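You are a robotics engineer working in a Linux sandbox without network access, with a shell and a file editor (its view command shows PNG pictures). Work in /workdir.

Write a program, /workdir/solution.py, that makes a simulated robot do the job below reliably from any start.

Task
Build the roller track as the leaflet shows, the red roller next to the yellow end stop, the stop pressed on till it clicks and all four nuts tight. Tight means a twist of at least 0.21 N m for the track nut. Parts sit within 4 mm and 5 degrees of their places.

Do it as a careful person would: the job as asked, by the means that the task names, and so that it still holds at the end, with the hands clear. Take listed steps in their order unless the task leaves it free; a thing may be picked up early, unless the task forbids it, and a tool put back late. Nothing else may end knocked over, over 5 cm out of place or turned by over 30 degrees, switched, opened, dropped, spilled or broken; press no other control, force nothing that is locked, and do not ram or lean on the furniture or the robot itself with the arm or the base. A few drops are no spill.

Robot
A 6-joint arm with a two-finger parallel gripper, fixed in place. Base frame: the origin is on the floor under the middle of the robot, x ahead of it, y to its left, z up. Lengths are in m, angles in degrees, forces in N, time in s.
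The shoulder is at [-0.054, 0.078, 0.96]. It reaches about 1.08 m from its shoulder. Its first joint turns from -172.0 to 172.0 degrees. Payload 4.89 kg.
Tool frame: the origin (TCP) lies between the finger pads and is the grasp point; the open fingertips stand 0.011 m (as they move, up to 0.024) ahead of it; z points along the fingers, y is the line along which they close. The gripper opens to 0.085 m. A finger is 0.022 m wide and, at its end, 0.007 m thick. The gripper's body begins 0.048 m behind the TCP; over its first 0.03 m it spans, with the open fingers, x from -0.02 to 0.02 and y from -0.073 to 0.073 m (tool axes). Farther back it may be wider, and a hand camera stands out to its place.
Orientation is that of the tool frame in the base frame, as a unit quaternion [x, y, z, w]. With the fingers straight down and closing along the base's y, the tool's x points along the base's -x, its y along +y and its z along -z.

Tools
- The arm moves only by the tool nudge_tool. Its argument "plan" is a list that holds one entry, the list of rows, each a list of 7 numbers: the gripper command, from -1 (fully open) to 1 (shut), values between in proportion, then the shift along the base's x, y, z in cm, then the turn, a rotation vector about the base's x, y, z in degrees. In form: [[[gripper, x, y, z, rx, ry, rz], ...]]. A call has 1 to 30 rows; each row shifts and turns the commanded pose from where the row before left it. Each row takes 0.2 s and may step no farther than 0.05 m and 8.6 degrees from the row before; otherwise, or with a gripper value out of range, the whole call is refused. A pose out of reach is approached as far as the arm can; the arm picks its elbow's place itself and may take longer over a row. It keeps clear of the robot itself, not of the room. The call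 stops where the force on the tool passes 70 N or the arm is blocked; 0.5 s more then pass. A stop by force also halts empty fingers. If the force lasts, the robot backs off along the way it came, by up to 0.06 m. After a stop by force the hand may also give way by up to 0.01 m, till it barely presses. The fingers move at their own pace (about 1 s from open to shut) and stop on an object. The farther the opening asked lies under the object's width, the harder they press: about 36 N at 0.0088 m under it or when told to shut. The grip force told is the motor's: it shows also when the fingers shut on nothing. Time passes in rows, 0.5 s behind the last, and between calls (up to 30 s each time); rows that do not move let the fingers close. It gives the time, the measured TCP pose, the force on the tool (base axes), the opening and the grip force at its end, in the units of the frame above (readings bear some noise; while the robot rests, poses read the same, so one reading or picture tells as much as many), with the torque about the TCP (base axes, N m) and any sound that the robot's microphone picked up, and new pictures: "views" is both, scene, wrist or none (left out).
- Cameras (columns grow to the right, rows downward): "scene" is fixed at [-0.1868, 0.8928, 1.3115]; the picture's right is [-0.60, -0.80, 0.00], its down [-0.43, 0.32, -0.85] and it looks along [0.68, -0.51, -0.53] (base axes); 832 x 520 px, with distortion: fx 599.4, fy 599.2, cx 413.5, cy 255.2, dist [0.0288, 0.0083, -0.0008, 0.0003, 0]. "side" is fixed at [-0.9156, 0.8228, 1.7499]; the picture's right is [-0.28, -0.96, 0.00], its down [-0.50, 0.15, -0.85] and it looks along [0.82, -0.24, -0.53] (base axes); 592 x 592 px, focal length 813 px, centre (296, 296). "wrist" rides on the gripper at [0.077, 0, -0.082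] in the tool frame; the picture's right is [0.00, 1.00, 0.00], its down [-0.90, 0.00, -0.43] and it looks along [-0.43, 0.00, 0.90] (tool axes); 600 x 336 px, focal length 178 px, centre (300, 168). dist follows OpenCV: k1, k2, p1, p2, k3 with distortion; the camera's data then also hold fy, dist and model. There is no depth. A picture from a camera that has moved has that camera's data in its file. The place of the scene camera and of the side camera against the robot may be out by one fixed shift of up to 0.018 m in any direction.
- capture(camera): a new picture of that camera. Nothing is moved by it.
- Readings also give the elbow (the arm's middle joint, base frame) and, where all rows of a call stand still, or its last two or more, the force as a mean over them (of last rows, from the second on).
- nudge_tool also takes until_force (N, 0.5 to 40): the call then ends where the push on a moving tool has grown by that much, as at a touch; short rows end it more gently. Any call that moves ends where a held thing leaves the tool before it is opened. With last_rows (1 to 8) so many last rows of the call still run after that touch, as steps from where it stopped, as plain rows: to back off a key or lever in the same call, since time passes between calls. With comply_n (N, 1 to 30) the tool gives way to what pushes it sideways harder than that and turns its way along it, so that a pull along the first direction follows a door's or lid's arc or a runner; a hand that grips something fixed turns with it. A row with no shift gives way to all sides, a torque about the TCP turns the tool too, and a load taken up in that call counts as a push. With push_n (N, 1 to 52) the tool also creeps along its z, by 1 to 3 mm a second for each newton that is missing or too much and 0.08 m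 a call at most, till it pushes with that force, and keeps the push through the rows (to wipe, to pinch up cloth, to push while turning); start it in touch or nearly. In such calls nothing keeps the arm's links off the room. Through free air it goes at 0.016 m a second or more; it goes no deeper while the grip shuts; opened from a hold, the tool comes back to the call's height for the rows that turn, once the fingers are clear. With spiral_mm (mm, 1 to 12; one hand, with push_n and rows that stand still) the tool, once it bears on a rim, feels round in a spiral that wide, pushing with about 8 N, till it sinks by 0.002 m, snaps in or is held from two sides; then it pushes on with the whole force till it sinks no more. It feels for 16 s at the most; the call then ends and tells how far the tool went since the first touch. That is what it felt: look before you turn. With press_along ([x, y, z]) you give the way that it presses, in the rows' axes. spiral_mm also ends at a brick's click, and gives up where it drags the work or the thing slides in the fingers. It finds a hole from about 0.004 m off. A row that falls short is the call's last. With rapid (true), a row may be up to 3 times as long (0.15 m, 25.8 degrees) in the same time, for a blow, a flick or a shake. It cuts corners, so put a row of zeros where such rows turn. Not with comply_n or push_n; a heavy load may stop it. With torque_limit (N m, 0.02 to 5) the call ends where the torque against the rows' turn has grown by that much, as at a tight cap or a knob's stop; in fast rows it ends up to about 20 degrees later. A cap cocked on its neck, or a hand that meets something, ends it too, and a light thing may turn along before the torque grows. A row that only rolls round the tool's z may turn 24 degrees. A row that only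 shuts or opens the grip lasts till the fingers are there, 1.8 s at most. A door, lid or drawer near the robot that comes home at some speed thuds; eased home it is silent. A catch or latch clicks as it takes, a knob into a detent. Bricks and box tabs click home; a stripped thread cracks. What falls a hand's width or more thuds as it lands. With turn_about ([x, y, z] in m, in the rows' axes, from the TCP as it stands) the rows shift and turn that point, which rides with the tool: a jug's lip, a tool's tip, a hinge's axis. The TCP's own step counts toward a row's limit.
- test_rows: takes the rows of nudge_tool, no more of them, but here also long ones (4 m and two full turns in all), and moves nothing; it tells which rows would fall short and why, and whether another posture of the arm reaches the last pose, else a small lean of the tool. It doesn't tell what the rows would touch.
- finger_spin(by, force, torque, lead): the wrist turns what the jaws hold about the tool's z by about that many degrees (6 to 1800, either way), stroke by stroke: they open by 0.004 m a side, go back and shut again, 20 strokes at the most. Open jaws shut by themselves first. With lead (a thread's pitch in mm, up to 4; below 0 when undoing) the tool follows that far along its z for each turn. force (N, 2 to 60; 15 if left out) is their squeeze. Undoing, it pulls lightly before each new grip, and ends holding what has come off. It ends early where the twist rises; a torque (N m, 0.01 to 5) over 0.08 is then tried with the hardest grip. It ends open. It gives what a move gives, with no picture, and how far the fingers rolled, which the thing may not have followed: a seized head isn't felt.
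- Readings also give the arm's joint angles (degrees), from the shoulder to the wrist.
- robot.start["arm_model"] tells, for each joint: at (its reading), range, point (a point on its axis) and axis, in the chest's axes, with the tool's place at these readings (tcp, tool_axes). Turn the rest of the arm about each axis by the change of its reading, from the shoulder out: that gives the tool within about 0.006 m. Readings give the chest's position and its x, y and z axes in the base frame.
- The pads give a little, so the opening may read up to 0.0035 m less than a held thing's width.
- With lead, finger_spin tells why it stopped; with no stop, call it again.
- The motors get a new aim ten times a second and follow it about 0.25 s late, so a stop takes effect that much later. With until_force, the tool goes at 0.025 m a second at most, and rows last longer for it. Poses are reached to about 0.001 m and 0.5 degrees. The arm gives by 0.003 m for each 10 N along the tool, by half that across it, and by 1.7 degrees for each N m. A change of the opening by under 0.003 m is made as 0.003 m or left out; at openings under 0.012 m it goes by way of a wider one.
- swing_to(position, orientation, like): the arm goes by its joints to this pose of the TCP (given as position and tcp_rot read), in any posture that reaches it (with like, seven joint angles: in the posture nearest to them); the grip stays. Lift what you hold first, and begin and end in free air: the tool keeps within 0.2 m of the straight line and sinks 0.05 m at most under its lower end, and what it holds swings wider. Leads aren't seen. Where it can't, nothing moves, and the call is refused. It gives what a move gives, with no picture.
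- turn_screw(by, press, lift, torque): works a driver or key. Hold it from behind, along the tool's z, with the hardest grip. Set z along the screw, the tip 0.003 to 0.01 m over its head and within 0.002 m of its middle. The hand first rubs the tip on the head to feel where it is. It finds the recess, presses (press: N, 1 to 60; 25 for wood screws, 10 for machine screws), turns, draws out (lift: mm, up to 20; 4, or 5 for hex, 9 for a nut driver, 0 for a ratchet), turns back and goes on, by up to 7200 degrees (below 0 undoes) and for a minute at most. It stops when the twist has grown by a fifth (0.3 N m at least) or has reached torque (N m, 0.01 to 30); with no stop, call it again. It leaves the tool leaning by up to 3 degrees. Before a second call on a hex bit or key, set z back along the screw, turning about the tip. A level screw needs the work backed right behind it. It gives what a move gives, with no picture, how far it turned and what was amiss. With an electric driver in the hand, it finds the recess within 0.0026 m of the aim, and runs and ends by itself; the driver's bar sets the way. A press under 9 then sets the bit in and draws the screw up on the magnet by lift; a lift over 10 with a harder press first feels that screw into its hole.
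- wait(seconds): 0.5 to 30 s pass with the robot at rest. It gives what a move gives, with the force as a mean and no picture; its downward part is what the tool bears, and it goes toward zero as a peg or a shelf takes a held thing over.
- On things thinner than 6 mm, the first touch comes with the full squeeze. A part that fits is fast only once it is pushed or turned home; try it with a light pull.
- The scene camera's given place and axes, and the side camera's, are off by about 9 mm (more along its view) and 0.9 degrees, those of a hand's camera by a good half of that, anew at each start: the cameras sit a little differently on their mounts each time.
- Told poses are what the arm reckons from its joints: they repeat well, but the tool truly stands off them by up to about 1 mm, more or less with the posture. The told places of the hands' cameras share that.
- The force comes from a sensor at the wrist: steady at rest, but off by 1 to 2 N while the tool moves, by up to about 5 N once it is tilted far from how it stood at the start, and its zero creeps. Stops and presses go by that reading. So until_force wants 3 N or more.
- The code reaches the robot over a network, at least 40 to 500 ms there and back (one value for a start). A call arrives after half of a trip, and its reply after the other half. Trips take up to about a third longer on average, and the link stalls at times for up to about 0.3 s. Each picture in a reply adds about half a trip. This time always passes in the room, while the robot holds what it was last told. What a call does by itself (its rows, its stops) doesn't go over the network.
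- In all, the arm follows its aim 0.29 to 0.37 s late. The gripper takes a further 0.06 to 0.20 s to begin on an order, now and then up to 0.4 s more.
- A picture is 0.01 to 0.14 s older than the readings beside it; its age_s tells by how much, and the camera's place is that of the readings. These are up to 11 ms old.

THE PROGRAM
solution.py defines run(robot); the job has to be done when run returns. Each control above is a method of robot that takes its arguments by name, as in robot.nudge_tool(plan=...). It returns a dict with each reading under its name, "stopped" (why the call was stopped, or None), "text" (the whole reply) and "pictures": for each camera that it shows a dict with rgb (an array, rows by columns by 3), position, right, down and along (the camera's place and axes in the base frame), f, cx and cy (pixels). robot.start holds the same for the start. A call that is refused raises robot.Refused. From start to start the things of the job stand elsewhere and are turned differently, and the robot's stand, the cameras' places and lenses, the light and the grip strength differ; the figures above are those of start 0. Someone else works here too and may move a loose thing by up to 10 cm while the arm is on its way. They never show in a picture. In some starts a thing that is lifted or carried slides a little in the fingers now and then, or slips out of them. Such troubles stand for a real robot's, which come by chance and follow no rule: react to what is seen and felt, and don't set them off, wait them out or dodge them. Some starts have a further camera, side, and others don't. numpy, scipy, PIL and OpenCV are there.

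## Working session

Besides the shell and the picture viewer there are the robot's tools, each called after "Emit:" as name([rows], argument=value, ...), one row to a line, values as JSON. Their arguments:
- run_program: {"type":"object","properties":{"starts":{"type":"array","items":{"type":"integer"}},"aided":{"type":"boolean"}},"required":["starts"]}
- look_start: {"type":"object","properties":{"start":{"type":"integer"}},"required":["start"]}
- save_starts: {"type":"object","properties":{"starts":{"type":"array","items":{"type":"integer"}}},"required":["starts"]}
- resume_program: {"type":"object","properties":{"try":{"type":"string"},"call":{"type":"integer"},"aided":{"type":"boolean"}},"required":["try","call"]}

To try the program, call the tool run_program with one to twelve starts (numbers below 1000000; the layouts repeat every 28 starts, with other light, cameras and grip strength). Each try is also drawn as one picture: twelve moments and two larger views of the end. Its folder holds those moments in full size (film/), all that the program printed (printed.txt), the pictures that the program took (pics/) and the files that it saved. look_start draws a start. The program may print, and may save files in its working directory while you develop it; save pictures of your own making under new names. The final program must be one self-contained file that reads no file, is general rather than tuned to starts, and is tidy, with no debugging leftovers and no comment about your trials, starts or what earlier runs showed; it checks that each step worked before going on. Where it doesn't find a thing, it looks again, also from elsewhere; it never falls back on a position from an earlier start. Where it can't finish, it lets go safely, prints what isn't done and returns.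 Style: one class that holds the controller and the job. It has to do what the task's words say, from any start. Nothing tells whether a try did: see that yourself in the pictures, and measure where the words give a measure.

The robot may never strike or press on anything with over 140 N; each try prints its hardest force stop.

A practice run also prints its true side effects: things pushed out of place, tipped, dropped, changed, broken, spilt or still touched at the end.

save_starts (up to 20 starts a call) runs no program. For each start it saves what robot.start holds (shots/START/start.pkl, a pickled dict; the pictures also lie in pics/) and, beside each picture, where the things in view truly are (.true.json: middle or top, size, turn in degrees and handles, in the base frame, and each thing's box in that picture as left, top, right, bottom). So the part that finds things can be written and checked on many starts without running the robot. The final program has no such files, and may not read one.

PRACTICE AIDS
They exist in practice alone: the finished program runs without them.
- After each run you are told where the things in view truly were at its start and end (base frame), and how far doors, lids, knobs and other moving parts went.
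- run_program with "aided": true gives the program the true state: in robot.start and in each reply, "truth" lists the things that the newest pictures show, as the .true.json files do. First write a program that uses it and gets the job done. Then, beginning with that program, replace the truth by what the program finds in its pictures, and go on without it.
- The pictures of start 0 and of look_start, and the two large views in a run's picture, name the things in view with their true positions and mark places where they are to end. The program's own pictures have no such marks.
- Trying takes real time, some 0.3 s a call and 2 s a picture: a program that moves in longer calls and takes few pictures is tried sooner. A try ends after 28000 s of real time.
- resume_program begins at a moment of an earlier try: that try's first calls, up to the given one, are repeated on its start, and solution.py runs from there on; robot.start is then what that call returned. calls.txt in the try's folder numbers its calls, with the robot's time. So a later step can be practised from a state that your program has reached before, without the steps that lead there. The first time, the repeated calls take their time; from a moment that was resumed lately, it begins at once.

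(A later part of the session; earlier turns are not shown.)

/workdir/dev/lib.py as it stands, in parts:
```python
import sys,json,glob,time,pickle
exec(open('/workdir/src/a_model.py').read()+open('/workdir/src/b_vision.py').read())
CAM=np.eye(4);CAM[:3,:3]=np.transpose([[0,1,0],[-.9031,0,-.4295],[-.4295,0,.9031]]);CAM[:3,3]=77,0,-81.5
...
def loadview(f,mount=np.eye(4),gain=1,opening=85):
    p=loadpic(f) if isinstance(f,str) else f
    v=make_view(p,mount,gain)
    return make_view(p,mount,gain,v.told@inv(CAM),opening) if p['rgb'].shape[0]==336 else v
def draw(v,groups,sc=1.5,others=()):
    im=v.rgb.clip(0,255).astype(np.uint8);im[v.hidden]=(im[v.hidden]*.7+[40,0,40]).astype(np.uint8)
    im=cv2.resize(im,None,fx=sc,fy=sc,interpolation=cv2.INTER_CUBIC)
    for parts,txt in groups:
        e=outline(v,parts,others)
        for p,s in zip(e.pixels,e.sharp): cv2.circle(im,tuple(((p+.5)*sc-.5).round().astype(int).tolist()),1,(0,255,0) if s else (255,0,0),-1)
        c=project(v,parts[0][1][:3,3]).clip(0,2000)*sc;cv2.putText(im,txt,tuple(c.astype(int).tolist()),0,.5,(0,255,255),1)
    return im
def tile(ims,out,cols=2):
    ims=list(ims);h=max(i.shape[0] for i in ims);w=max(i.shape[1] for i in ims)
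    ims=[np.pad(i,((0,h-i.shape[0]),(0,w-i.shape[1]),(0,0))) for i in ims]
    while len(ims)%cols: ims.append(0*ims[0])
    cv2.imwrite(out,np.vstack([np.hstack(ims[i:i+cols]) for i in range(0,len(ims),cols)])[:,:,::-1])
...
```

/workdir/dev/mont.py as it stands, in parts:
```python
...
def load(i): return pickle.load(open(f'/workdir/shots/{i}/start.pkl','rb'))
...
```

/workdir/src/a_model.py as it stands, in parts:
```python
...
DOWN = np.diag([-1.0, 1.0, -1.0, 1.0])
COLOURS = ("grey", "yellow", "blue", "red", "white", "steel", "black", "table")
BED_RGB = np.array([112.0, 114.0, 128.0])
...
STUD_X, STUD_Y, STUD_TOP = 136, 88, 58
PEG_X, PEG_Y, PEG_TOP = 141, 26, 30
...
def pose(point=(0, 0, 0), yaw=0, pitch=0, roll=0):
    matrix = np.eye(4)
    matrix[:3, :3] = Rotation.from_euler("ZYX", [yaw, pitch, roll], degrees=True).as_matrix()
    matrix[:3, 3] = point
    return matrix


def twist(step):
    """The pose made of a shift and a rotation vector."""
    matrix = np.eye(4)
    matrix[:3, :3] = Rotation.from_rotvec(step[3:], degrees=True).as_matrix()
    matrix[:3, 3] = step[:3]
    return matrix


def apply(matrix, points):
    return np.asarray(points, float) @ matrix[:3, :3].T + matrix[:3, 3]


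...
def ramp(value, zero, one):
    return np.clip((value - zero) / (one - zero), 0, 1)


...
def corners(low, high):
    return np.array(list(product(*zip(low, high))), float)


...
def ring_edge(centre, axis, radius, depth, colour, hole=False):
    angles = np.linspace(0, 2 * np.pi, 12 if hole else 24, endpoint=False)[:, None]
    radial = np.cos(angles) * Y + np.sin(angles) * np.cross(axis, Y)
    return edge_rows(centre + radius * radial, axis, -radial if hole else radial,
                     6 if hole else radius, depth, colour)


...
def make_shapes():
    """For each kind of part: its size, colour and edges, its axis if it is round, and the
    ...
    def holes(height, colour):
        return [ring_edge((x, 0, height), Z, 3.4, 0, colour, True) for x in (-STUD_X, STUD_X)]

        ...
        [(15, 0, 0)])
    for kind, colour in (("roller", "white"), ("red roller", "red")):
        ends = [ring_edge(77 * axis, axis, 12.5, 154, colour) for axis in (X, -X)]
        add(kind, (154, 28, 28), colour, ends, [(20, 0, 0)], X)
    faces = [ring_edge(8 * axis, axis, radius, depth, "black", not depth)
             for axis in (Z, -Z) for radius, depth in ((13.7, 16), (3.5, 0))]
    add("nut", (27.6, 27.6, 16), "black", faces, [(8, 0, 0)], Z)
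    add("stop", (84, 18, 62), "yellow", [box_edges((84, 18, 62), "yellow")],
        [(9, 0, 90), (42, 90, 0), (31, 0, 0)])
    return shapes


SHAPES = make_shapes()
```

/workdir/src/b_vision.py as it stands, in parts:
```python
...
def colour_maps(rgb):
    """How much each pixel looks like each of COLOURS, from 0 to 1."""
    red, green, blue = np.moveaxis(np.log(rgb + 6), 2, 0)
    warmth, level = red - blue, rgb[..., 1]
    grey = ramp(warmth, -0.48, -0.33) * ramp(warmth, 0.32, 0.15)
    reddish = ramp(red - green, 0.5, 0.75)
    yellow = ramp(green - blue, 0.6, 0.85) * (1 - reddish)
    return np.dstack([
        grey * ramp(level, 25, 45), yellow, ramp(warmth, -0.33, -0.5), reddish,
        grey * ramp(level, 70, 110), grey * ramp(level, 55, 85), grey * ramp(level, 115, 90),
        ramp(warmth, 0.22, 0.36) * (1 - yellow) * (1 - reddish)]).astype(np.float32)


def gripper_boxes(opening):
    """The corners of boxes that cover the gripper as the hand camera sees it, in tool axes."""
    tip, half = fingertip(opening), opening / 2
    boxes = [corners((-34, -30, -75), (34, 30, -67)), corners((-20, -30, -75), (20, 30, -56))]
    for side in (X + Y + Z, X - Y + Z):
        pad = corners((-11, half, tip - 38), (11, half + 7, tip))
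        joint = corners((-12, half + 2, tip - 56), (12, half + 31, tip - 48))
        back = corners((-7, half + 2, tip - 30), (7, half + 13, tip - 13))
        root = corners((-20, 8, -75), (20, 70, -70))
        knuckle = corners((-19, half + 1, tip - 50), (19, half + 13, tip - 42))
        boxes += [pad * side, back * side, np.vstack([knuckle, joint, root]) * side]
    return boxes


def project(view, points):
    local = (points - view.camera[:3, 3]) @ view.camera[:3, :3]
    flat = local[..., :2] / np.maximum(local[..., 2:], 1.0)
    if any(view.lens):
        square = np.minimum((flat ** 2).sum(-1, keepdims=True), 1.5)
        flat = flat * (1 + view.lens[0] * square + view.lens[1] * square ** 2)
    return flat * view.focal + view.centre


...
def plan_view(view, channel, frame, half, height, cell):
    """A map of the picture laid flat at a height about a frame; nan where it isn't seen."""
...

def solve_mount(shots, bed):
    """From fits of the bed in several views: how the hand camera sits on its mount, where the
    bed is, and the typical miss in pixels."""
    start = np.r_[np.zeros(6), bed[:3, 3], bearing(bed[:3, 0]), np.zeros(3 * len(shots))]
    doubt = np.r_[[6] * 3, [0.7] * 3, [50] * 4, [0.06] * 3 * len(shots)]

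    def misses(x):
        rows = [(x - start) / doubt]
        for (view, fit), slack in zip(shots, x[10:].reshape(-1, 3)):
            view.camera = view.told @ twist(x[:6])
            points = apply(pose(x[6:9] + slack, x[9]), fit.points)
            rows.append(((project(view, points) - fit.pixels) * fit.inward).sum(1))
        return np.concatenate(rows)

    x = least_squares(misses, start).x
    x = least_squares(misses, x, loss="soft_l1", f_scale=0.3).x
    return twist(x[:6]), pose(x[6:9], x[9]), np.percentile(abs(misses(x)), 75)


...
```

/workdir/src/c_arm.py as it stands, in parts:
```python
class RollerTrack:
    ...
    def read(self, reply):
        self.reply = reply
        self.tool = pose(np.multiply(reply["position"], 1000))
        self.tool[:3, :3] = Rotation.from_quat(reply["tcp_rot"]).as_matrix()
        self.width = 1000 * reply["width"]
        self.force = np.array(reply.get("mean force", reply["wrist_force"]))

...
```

```bash
cd /workdir && cut -c1-330 runs/012_start0/log.txt | awk 'NR>1 && NR<50 {print $1,$2,$3,$4,$5,$6,$7,$8,$9,$10,$11,$12} NR>=50'
```

```text
x 0 [-0.1 0. -0.2] [0. 0. 0.] [36.4, 31.8, 0.0, 95.8,
x 1 [ 0. 0. -0.1] [0. 0. 0.] [36.4, 31.8, 0.0,
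x 2 [ 0. 0. -0.1] [0. 0. 0.] [36.4, 31.8, 0.0,
x 3 [ 0. 0. -0.1] [0. 0. 0.] [36.4, 31.8, 0.0,
x 4 [ 0.4 -0.6 -0.3] [0. 0. 0.] [36.3, 31.9, 0.0,
x 5 [ 1. 0. -0.4] [0. 0. 0.] [36.4, 32.0, 0.0,
x 6 [ 1. 0. -0.3] [0. 0. 0.] [36.4, 32.0, 0.0,
x 7 [ 1. 0. -0.3] [0. 0. 0.] [36.4, 32.0, 0.0,
x 8 [ 1. 0. -0.3] [0. 0. 0.] [36.4, 32.0, 0.0,
x 9 [ 1. 0. -0.3] [0. 0. 0.] [36.4, 32.0, 0.0,
x 10 [ 1.8 -0.6 -0.4] [0. 0. 0.] [36.3, 32.0, 0.0,
x 11 [ 1.8 -0.6 -0.4] [0. 0. 0.] [36.3, 32.0, 0.0,
z 0 [-0.5 0. -0.5] [0. 0. 0.] [36.4, 31.9, 0.0, 95.8,
z 1 [-0.5 0. -0.5] [0. 0. 0.] [36.4, 31.9, 0.0, 95.8,
z 2 [-0.5 -0.1 0.4] [0. 0. 0.] [36.4, 31.8, 0.0, 95.8,
z 3 [-0.5 -0.1 0.4] [0. 0. 0.] [36.4, 31.8, 0.0, 95.8,
z 4 [-0.5 -0.1 0.3] [0. 0. 0.] [36.4, 31.8, 0.0, 95.8,
z 5 [-0.5 -0.1 0.4] [0. 0. 0.] [36.4, 31.8, 0.0, 95.8,
z 6 [-0.5 0. 0.9] [0. 0. 0.] [36.4, 31.7, 0.0, 95.7,
z 7 [-0.5 0. 0.9] [0. 0. 0.] [36.4, 31.7, 0.0, 95.7,
z 8 [-0.5 0. 0.9] [0. 0. 0.] [36.4, 31.7, 0.0, 95.7,
z 9 [-0.4 0.1 2.2] [ 0.15 -0.06 0. ] [36.4, 31.7,
z 10 [-0.4 0.1 2.2] [0. 0. 0.] [36.4, 31.7, 0.0, 95.7,
z 11 [-0.4 0.1 2.2] [0. 0. 0.] [36.4, 31.7, 0.0, 95.7,
yaw 0 [-0.5 0. 0.3] [-0. 0. 0.51] [36.4, 31.8, 0.0, 95.8,
yaw 1 [-0.5 0. 0.3] [-0. 0. 0.51] [36.4, 31.8, 0.0, 95.8,
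yaw 2 [-0.5 0. 0.3] [-0. 0. 0.51] [36.4, 31.8, 0.0, 95.8,
yaw 3 [-0.5 0. 0.3] [-0. 0. 0.51] [36.4, 31.8, 0.0, 95.8,
yaw 4 [-0.5 0. 0.3] [-0. 0. 0.51] [36.4, 31.8, 0.0, 95.8,
yaw 5 [-0.5 0. 0.3] [-0. 0. 0.98] [36.4, 31.8, 0.0, 95.8,
yaw 6 [-0.5 0. 0.3] [-0. 0. 0.98] [36.4, 31.8, 0.0, 95.8,
yaw 7 [-0.5 0. 0.3] [-0. 0. 0.98] [36.4, 31.8, 0.0, 95.8,
yaw 8 [-0.5 0. 0.3] [-0. 0. 0.98] [36.4, 31.8, 0.0, 95.8,
yaw 9 [-0.5 0. 0.3] [-0. 0. 0.98] [36.4, 31.8, 0.0, 95.8,
yaw 10 [-0.5 0. 0.2] [-0. 0. 1.49] [36.4, 31.8, 0.0, 95.8,
yaw 11 [-0.5 0. 0.2] [-0. 0. 1.49] [36.4, 31.8, 0.0, 95.8,
rx 0 [-0.5 0.1 0.2] [-0. 0. 0.26] [36.4, 31.8, 0.0, 95.8,
rx 1 [-0.5 0.1 0.2] [-0. 0. 0.26] [36.4, 31.8, 0.0, 95.8,
rx 2 [-0.5 0.1 0.2] [-0. 0. 0.26] [36.4, 31.8, 0.0, 95.8,
rx 3 [-0.5 0.1 0.2] [-0. 0. 0.26] [36.4, 31.8, 0.0, 95.8,
rx 4 [-0.5 0.1 0.2] [-0. 0. 0.26] [36.4, 31.8, 0.0, 95.8,
rx 5 [-0.5 -0.1 0.2] [0.83 0.09 0.26] [36.2, 31.7, 0.0, 96.2,
rx 6 [-0.5 -0.1 0.2] [0.83 0.09 0.26] [36.2, 31.7, 0.0, 96.2,
rx 7 [-0.5 -0.1 0.2] [0.83 0.09 0.26] [36.2, 31.7, 0.0, 96.2,
rx 8 [-0.5 -0.1 0.2] [0.83 0.09 0.26] [36.2, 31.7, 0.0, 96.2,
rx 9 [-0.5 -0.1 0.2] [0.83 0.09 0.26] [36.2, 31.7, 0.0, 96.2,
rx 10 [-0.5 -0.1 0.2] [0.83 0.09 0.26] [36.2, 31.7, 0.0, 96.2,
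rx 11 [-0.6 -0.1 0.2] [ 1.11 -0.29 0.26] [36.1, 31.5, 0.0,
hover (0, 0) t 313.5 p [-135.6  -88.7   89.2] dR [-0.05 -0.1   0.43] F [0.5 0.1 0.3] T [-0.04  0.1   0.  ] w 0.0277 35.9  []
  on t 315.6 p [-135.5  -88.    79.7] dR [-0. -0.  0.] F [-0.1  0.8  1.3] T [-0.06  0.04  0.01] w 0.0271 35.3 STOP []
  up t 317.6 p [-135.5  -88.1   94.8] dR [-0. -0.  0.] F [ 0.4  0.2 -0. ] T [-0.03  0.06 -0.05] w 0.0271 36.1  []
hover (1, 0) t 318.9 p [-135.5  -88.2   89.8] dR [ 0.06 -0.15 -0.08] F [ 0.5 -0.1  0.4] T [0.01 0.06 0.  ] w 0.0271 36.4  []
  on t 321.1 p [-135.1  -88.3   79.7] dR [ 0. -0. -0.] F [0.6 0.1 0.4] T [0.   0.08 0.01] w 0.0271 36.1 STOP []
  up t 323.0 p [-135.3  -88.    95.1] dR [ 0. -0. -0.] F [0.4 0.  0.1] T [0.01 0.08 0.01] w 0.0271 35.6  []
hover (0, 1.5) t 324.4 p [-136.3  -86.    89.8] dR [ 0.03  0.36 -0.08] F [0.4 0.1 0.3] T [0.02 0.08 0.  ] w 0.0271 36.0  []
  on t 325.8 p [-136.4  -86.2   87.8] dR [ 0. -0.  0.] F [0.3 0.4 0.9] T [-0.01  0.03 -0.01] w 0.0271 35.7 STOP []
  spiral t 330.0 p [-135.   -88.    79.8] dR [-0.  0. -0.] F [ 0.6 -0.9  4.8] T [-0.04  0.14  0.01] w 0.0271 36.0 STOP ['the tool went since the first touch: [-0.0003, -0.0021, -0.0081]']
  after t 331.3 p [-135.   -88.    79.8] dR [-0.01  0.26  0.11] F [1.3 0.4 0.8] T [0.01 0.25 0.03] w 0.0271 35.6  []
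  up t 333.3 p [-134.1  -88.1   85.1] dR [-0.26 -0.01  0.  ] F [  5.4   3.4 -22.2] T [0.07 0.08 0.04] w 0.0271 35.7  []
hover (-2, 0) t 334.6 p [-135.5  -88.    80.4] dR [-0.23 -0.52 -0.08] F [  7.5   4.9 -22.3] T [ 0.12 -0.01  0.03] w 0.0271 35.9  []
  on t 335.9 p [-135.5  -88.    80.3] dR [ 0. -0. -0.] F [ 3.3  0.2 -0.7] T [-0.03  0.14  0.  ] w 0.0271 36.0 STOP []
  up t 337.9 p [-135.   -87.5   85.8] dR [-0.09 -0.21 -0.  ] F [  9.9   6.9 -23.1] T [0.03 0.04 0.02] w 0.0271 36.5  []
hover (2.5, 2.5) t 339.2 p [-136.7  -85.5   83.3] dR [-0.02  0.51 -0.08] F [  0.9   0.2 -20.7] T [ 0.    0.03 -0.05] w 0.0271 35.5  []
  on t 340.6 p [-136.8  -85.4   81.5] dR [-0.  0. -0.] F [-0.7 -4.7 -5.2] T [-0.14  0.09 -0.02] w 0.0271 36.0 STOP []
  up t 342.6 p [-134.6  -84.2   96.1] dR [ 0.05  0.1  -0.  ] F [  3.7   2.3 -21.8] T [-0.01  0.14  0.01] w 0.0271 36.2  []
hover (-4, 0) t 343.9 p [-135.5  -86.    89.6] dR [ 0.02 -0.51 -0.08] F [  8.9   5.8 -22.5] T [ 0.08 -0.    0.02] w 0.0271 35.8  []
  on t 345.9 p [-136.6  -87.    82.6] dR [ 0. -0. -0.] F [  3.2   2.8 -21. ] T [-0.03  0.07  0.04] w 0.0271 35.8 STOP []
  spiral t 363.2 p [-134.   -92.2   83.7] dR [ 0.  0. -0.] F [  1.6   0.4 -15.7] T [-0.08  0.09 -0.01] w 0.0271 35.8  ['the tool went since the first touch: [-0.0016, -0.0059, 0.0014]']
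  after t 364.6 p [-133.9  -92.2   83.7] dR [-0.05  0.15 -0.  ] F [ -6.4  -4.4 -11.9] T [-0.15  0.15 -0.01] w 0.0271 35.7  []
  up t 366.6 p [-131.4  -91.2   96.2] dR [-0.05  0.15 -0.  ] F [ -1.2  -1.  -20.3] T [-0.05  0.23 -0.02] w 0.0271 36.0  []
```

View /workdir/runs/012_start0/film.png

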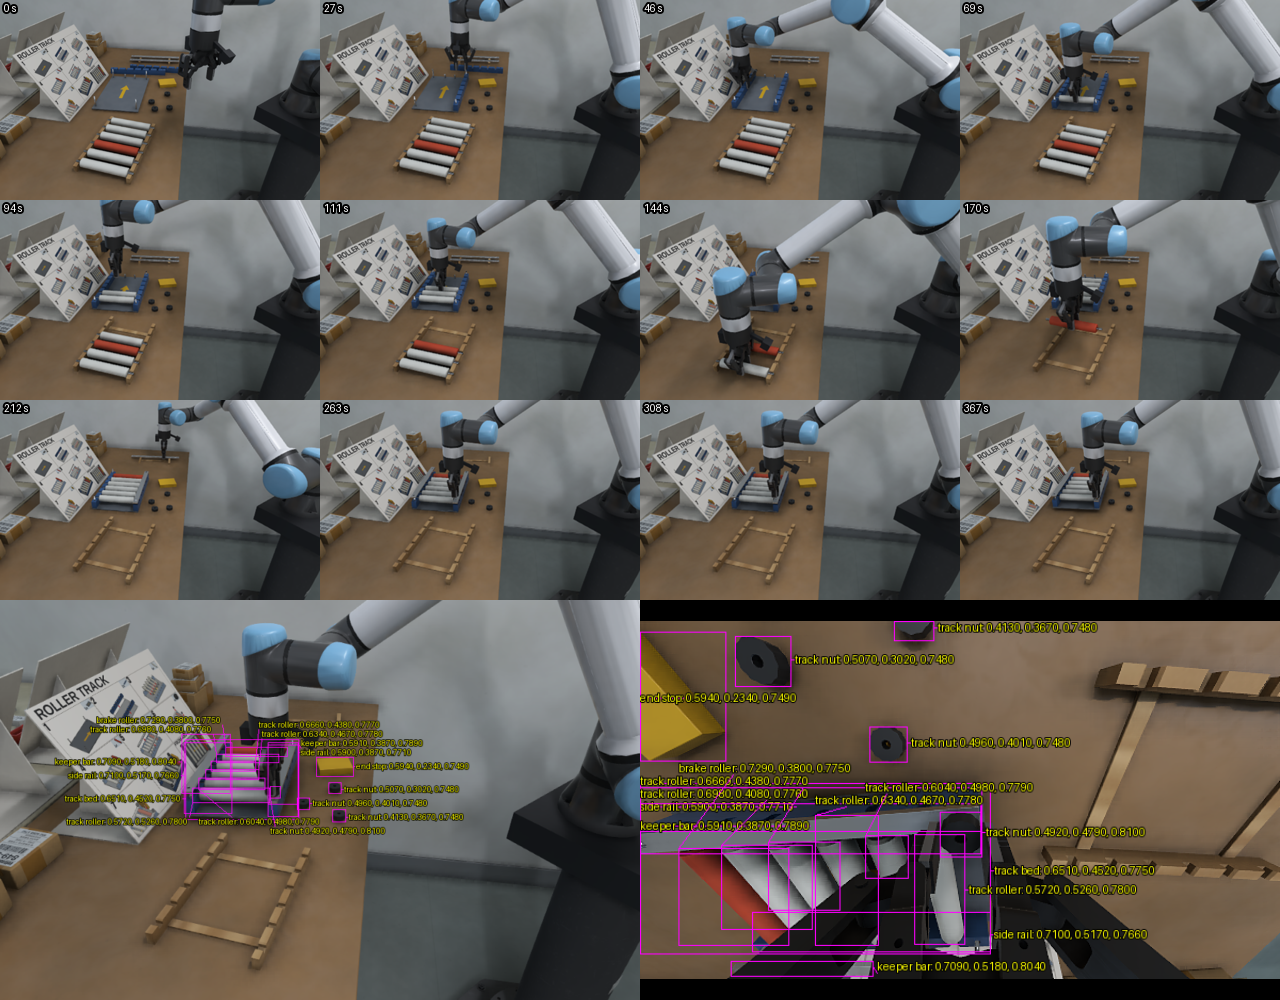

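```bash
cd /workdir && ls runs/007_start0/pics | grep png | tr '\n' ' ' | cut -c1-900; cat > dev/t6.py <<'EOF'
sys=__import__('sys');sys.path.insert(0,'/workdir/dev')
from lib import *
ims=[]
for n in (120,135):
    v=loadview(f'runs/007_start0/pics/{n:03d}_wrist.png',np.eye(4),1.4,20);ims.append(draw(v,[],1.5))
for d in ('runs/011_start11','runs/011_start13'):
    c=pickle.load(open(d+'/cal.pkl','rb'));f=sorted(glob.glob(d+'/pics/*wrist.png'))[-1]
    ims.append(draw(loadview(f,c['mount'],c['gain']),[],1.5))
tile(ims,'v/a.png',2)
EOF
python dev/t6.py
```

```text
000_scene.png 000_side.png 000_wrist.png 006_wrist.png 009_wrist.png 014_wrist.png 021_wrist.png 024_wrist.png 029_wrist.png 036_wrist.png 039_wrist.png 044_wrist.png 050_wrist.png 053_wrist.png 058_wrist.png 065_wrist.png 068_wrist.png 073_wrist.png 079_wrist.png 082_wrist.png 087_wrist.png 093_wrist.png 095_wrist.png 100_wrist.png 106_wrist.png 109_wrist.png 114_wrist.png 120_wrist.png 122_wrist.png 127_wrist.png 133_wrist.png 135_wrist.png 140_wrist.png 146_wrist.png 148_wrist.png 149_wrist.png 153_wrist.png 
```

View /workdir/v/a.png

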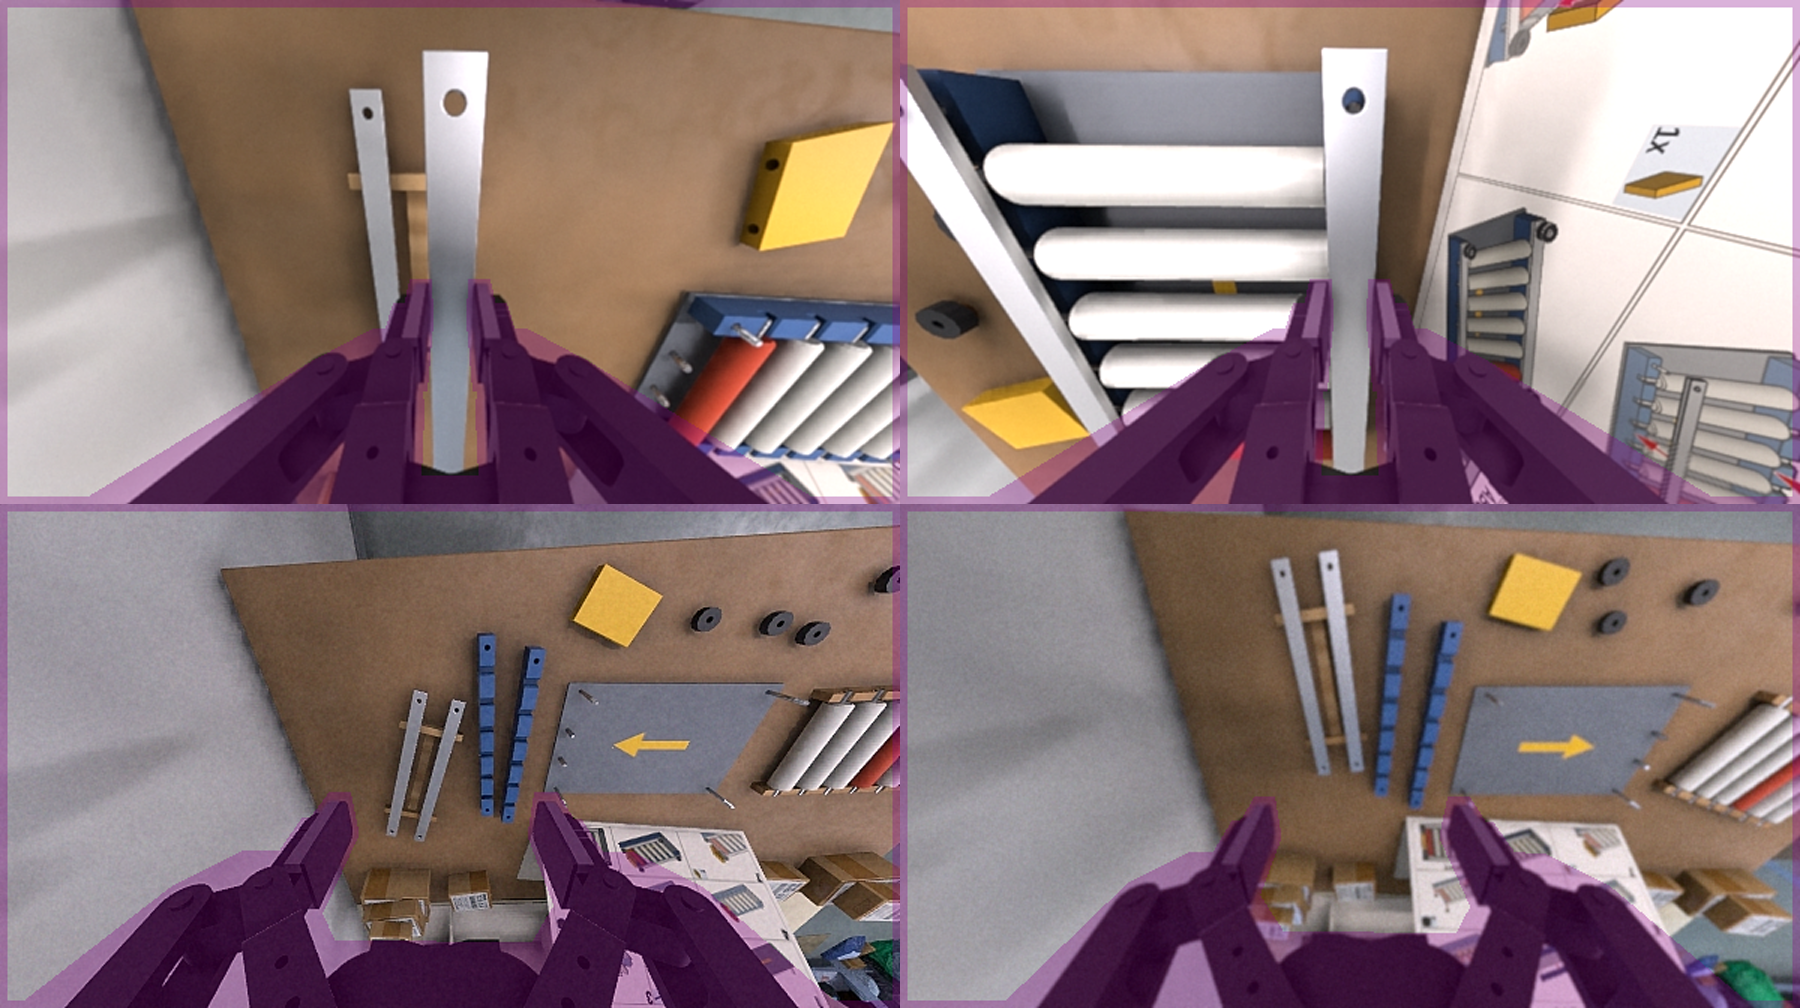

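```bash
cd /workdir && python - <<'EOF'
import re
p='src/a_model.py';s=open(p).read()
s=s.replace('"black", "table")','"black")')
s=s.replace('ring_edge((x, 0, height), Z, 3.4, 0, colour, True)','ring_edge((x, 0, height), Z, 3.6, 0, colour, True)')
s=s.replace('''        [(9, 0, 90), (42, 90, 0), (31, 0, 0)])
    return shapes


SHAPES = make_shapes()
''','''        [(9, 0, 90), (42, 90, 0), (31, 0, 0)])
    shapes["pin"] = SimpleNamespace(size=np.array([8.0, 8.0, 60.0]), axis=Z)
    return shapes


SHAPES = make_shapes()
STUDS = list(product((-STUD_X, STUD_X), (-STUD_Y, STUD_Y)))
PINS = ([pose((x, y, STUD_TOP - 30)) for x, y in STUDS]
        + [pose((PEG_X, y, PEG_TOP - 30)) for y in (-PEG_Y, PEG_Y)])

# For each kind of part: how many there are, how far under its top the fingertips may take it and
# how far from its middle, how high over its seat it meets the track, and how high it may be let go.
HANDLING = {
    kind: SimpleNamespace(count=count, depths=depths, offsets=offsets, entry=entry, slack=slack)
    for kind, count, depths, offsets, entry, slack in (
        ("rail", 2, (18, 12), (0, 25), 50, 3),
        ("roller", 5, (22,), (0, 20), 20, 3.5),
        ("red roller", 1, (22,), (0, 20), 20, 3.5),
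        ("bar", 2, (6,), (43, 86), 20, 9),
        ("nut", 4, (11,), (0,), 14, 10),
        ("stop", 1, (19,), (0, 18), 22, 14))}


def gap(points, parts):
    """The least distance from points to parts, given as (kind, pose); below 0 inside one."""
    least = np.inf
    for kind, place in parts:
        shape, local = SHAPES[kind], abs(apply(inv(place), points))
        over = local - shape.size / 2
        if shape.axis is not None:
            radial = norm(local * (1 - shape.axis), axis=1) - shape.size[1] / 2
            over = np.c_[over @ shape.axis, radial]
        least = min(least, (norm(over.clip(0), axis=1) + over.max(1).clip(max=0)).min())
    return least


def lattice(box, count):
    """Points on the lines between a box's corners."""
    first, second = np.triu_indices(len(box), 1)
    return np.linspace(box[first], box[second], count).reshape(-1, 3)


def bulk(kind, place):
    half = SHAPES[kind].size / 2
    return apply(place, lattice(corners(-half, half), 12))


def footing(kind, place):
    """A part's frame as it lies, with z upward and y its narrow way across; its size in those
    axes; and which of its own axes is upright."""
    size, up = SHAPES[kind].size, np.argmax(abs(place[2, :3]))
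    along, across = sorted({0, 1, 2} - {up}, key=lambda axis: -size[axis])
    frame = place.copy()
    frame[:3, 0], frame[:3, 2] = place[:3, along], place[:3, up] * np.sign(place[2, up])
    frame[:3, 1] = np.cross(frame[:3, 2], frame[:3, 0])
    return frame, size[[along, across, up]], up


def squared(place, axis):
    """The pose, turned about its own origin till its nearest axis lies along the given one."""
    shares = axis @ place[:3, :3]
    nearest = np.argmax(abs(shares))
    turn = np.cross(place[:3, nearest] * np.sign(shares[nearest]), axis)
    turn *= np.degrees(np.arcsin(min(norm(turn), 1))) / (norm(turn) + 1e-12)
    result = twist(np.r_[0, 0, 0, turn]) @ place
    result[:3, 3] = place[:3, 3]
    return result
''')
open(p,'w').write(s)
p='src/b_vision.py';s=open(p).read()
s=s.replace('''        grey * ramp(level, 70, 110), grey * ramp(level, 55, 85), grey * ramp(level, 115, 90),
        ramp(warmth, 0.22, 0.36) * (1 - yellow) * (1 - reddish)]).astype(np.float32)''','''        grey * ramp(level, 70, 110), grey * ramp(level, 55, 85),
        grey * ramp(level, 115, 90)]).astype(np.float32)''')
s=s.replace("corners((-20, -30, -75), (20, 30, -56))]","corners((-20, -30, -75), (20, 30, -53))]")
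s=s.replace('''def project(view, points):''','''def gripper_points(opening):
    """Points all over the gripper, its camera and the wrist, in tool axes."""
    boxes = [*gripper_boxes(opening), corners((60, -46, -110), (98, 46, -72)),
             corners((-42, -42, -240), (42, 42, -70))]
    return np.vstack([lattice(box, 6 if len(box) == 8 else 3) for box in boxes])


def project(view, points):''')
s=s.replace('''def solve_mount(''','''def bare_table(views, frame):
    """Points on the table, each with its distance from the nearest thing or edge."""
    bare, cell, half = False, 4, (720, 400)
    for view in views:
        logs = np.log(cv2.GaussianBlur(view.rgb, (0, 0), 1.5) + 6)
        channels = (logs[..., 0] - logs[..., 1], logs[..., 1] - logs[..., 2],
                    np.hypot(*np.gradient(logs[..., 1])))
        *maps, (slope, points) = (plan_view(view, channel, frame, half, frame[2, 3], cell)
                                  for channel in channels)
        near = (abs(apply(inv(frame), points)) < (500, 200, 1)).all(2) & np.isfinite(slope)
        tint = sum((flat - np.median(flat[near])) ** 2 for flat, _ in maps)
        bare = bare | ((tint < 0.13 ** 2) & (slope < 0.035))
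    bare = np.pad(cv2.medianBlur(bare.astype(np.uint8), 3), 1)
    room = cell * cv2.distanceTransform(bare, cv2.DIST_L2, 5)[1:-1, 1:-1]
    return points[::2, ::2].reshape(-1, 3), room[::2, ::2].ravel()


def solve_mount(''')
open(p,'w').write(s)
EOF
cat > dev/t7.py <<'EOF'
sys=__import__('sys');sys.path.insert(0,'/workdir/dev')
from lib import *
ims=[]
for d in sys.argv[1:]:
    c=pickle.load(open(d+'/cal.pkl','rb'));fs=sorted(glob.glob(d+'/pics/*wrist.png'))[-3:]
    vs=[loadview(f,c['mount'],c['gain']) for f in fs]
    P,r=bare_table(vs,c['front'])
    im=np.dstack([plan_view(vs[1],vs[1].rgb[...,k],c['front'],(720,400),c['front'][2,3],4)[0] for k in range(3)])
    ims.append(np.nan_to_num(im).clip(0,255).astype('u1')[::-1])
    r=cv2.resize(r.reshape(100,180),(360,200),interpolation=0)[::-1]
    ims.append(np.dstack([(r>0)*80+r*2]*3).clip(0,255).astype('u1'))
tile(ims,'v/a.png',2)
EOF
python dev/t7.py runs/011_start*
```

```text
(no output)
```

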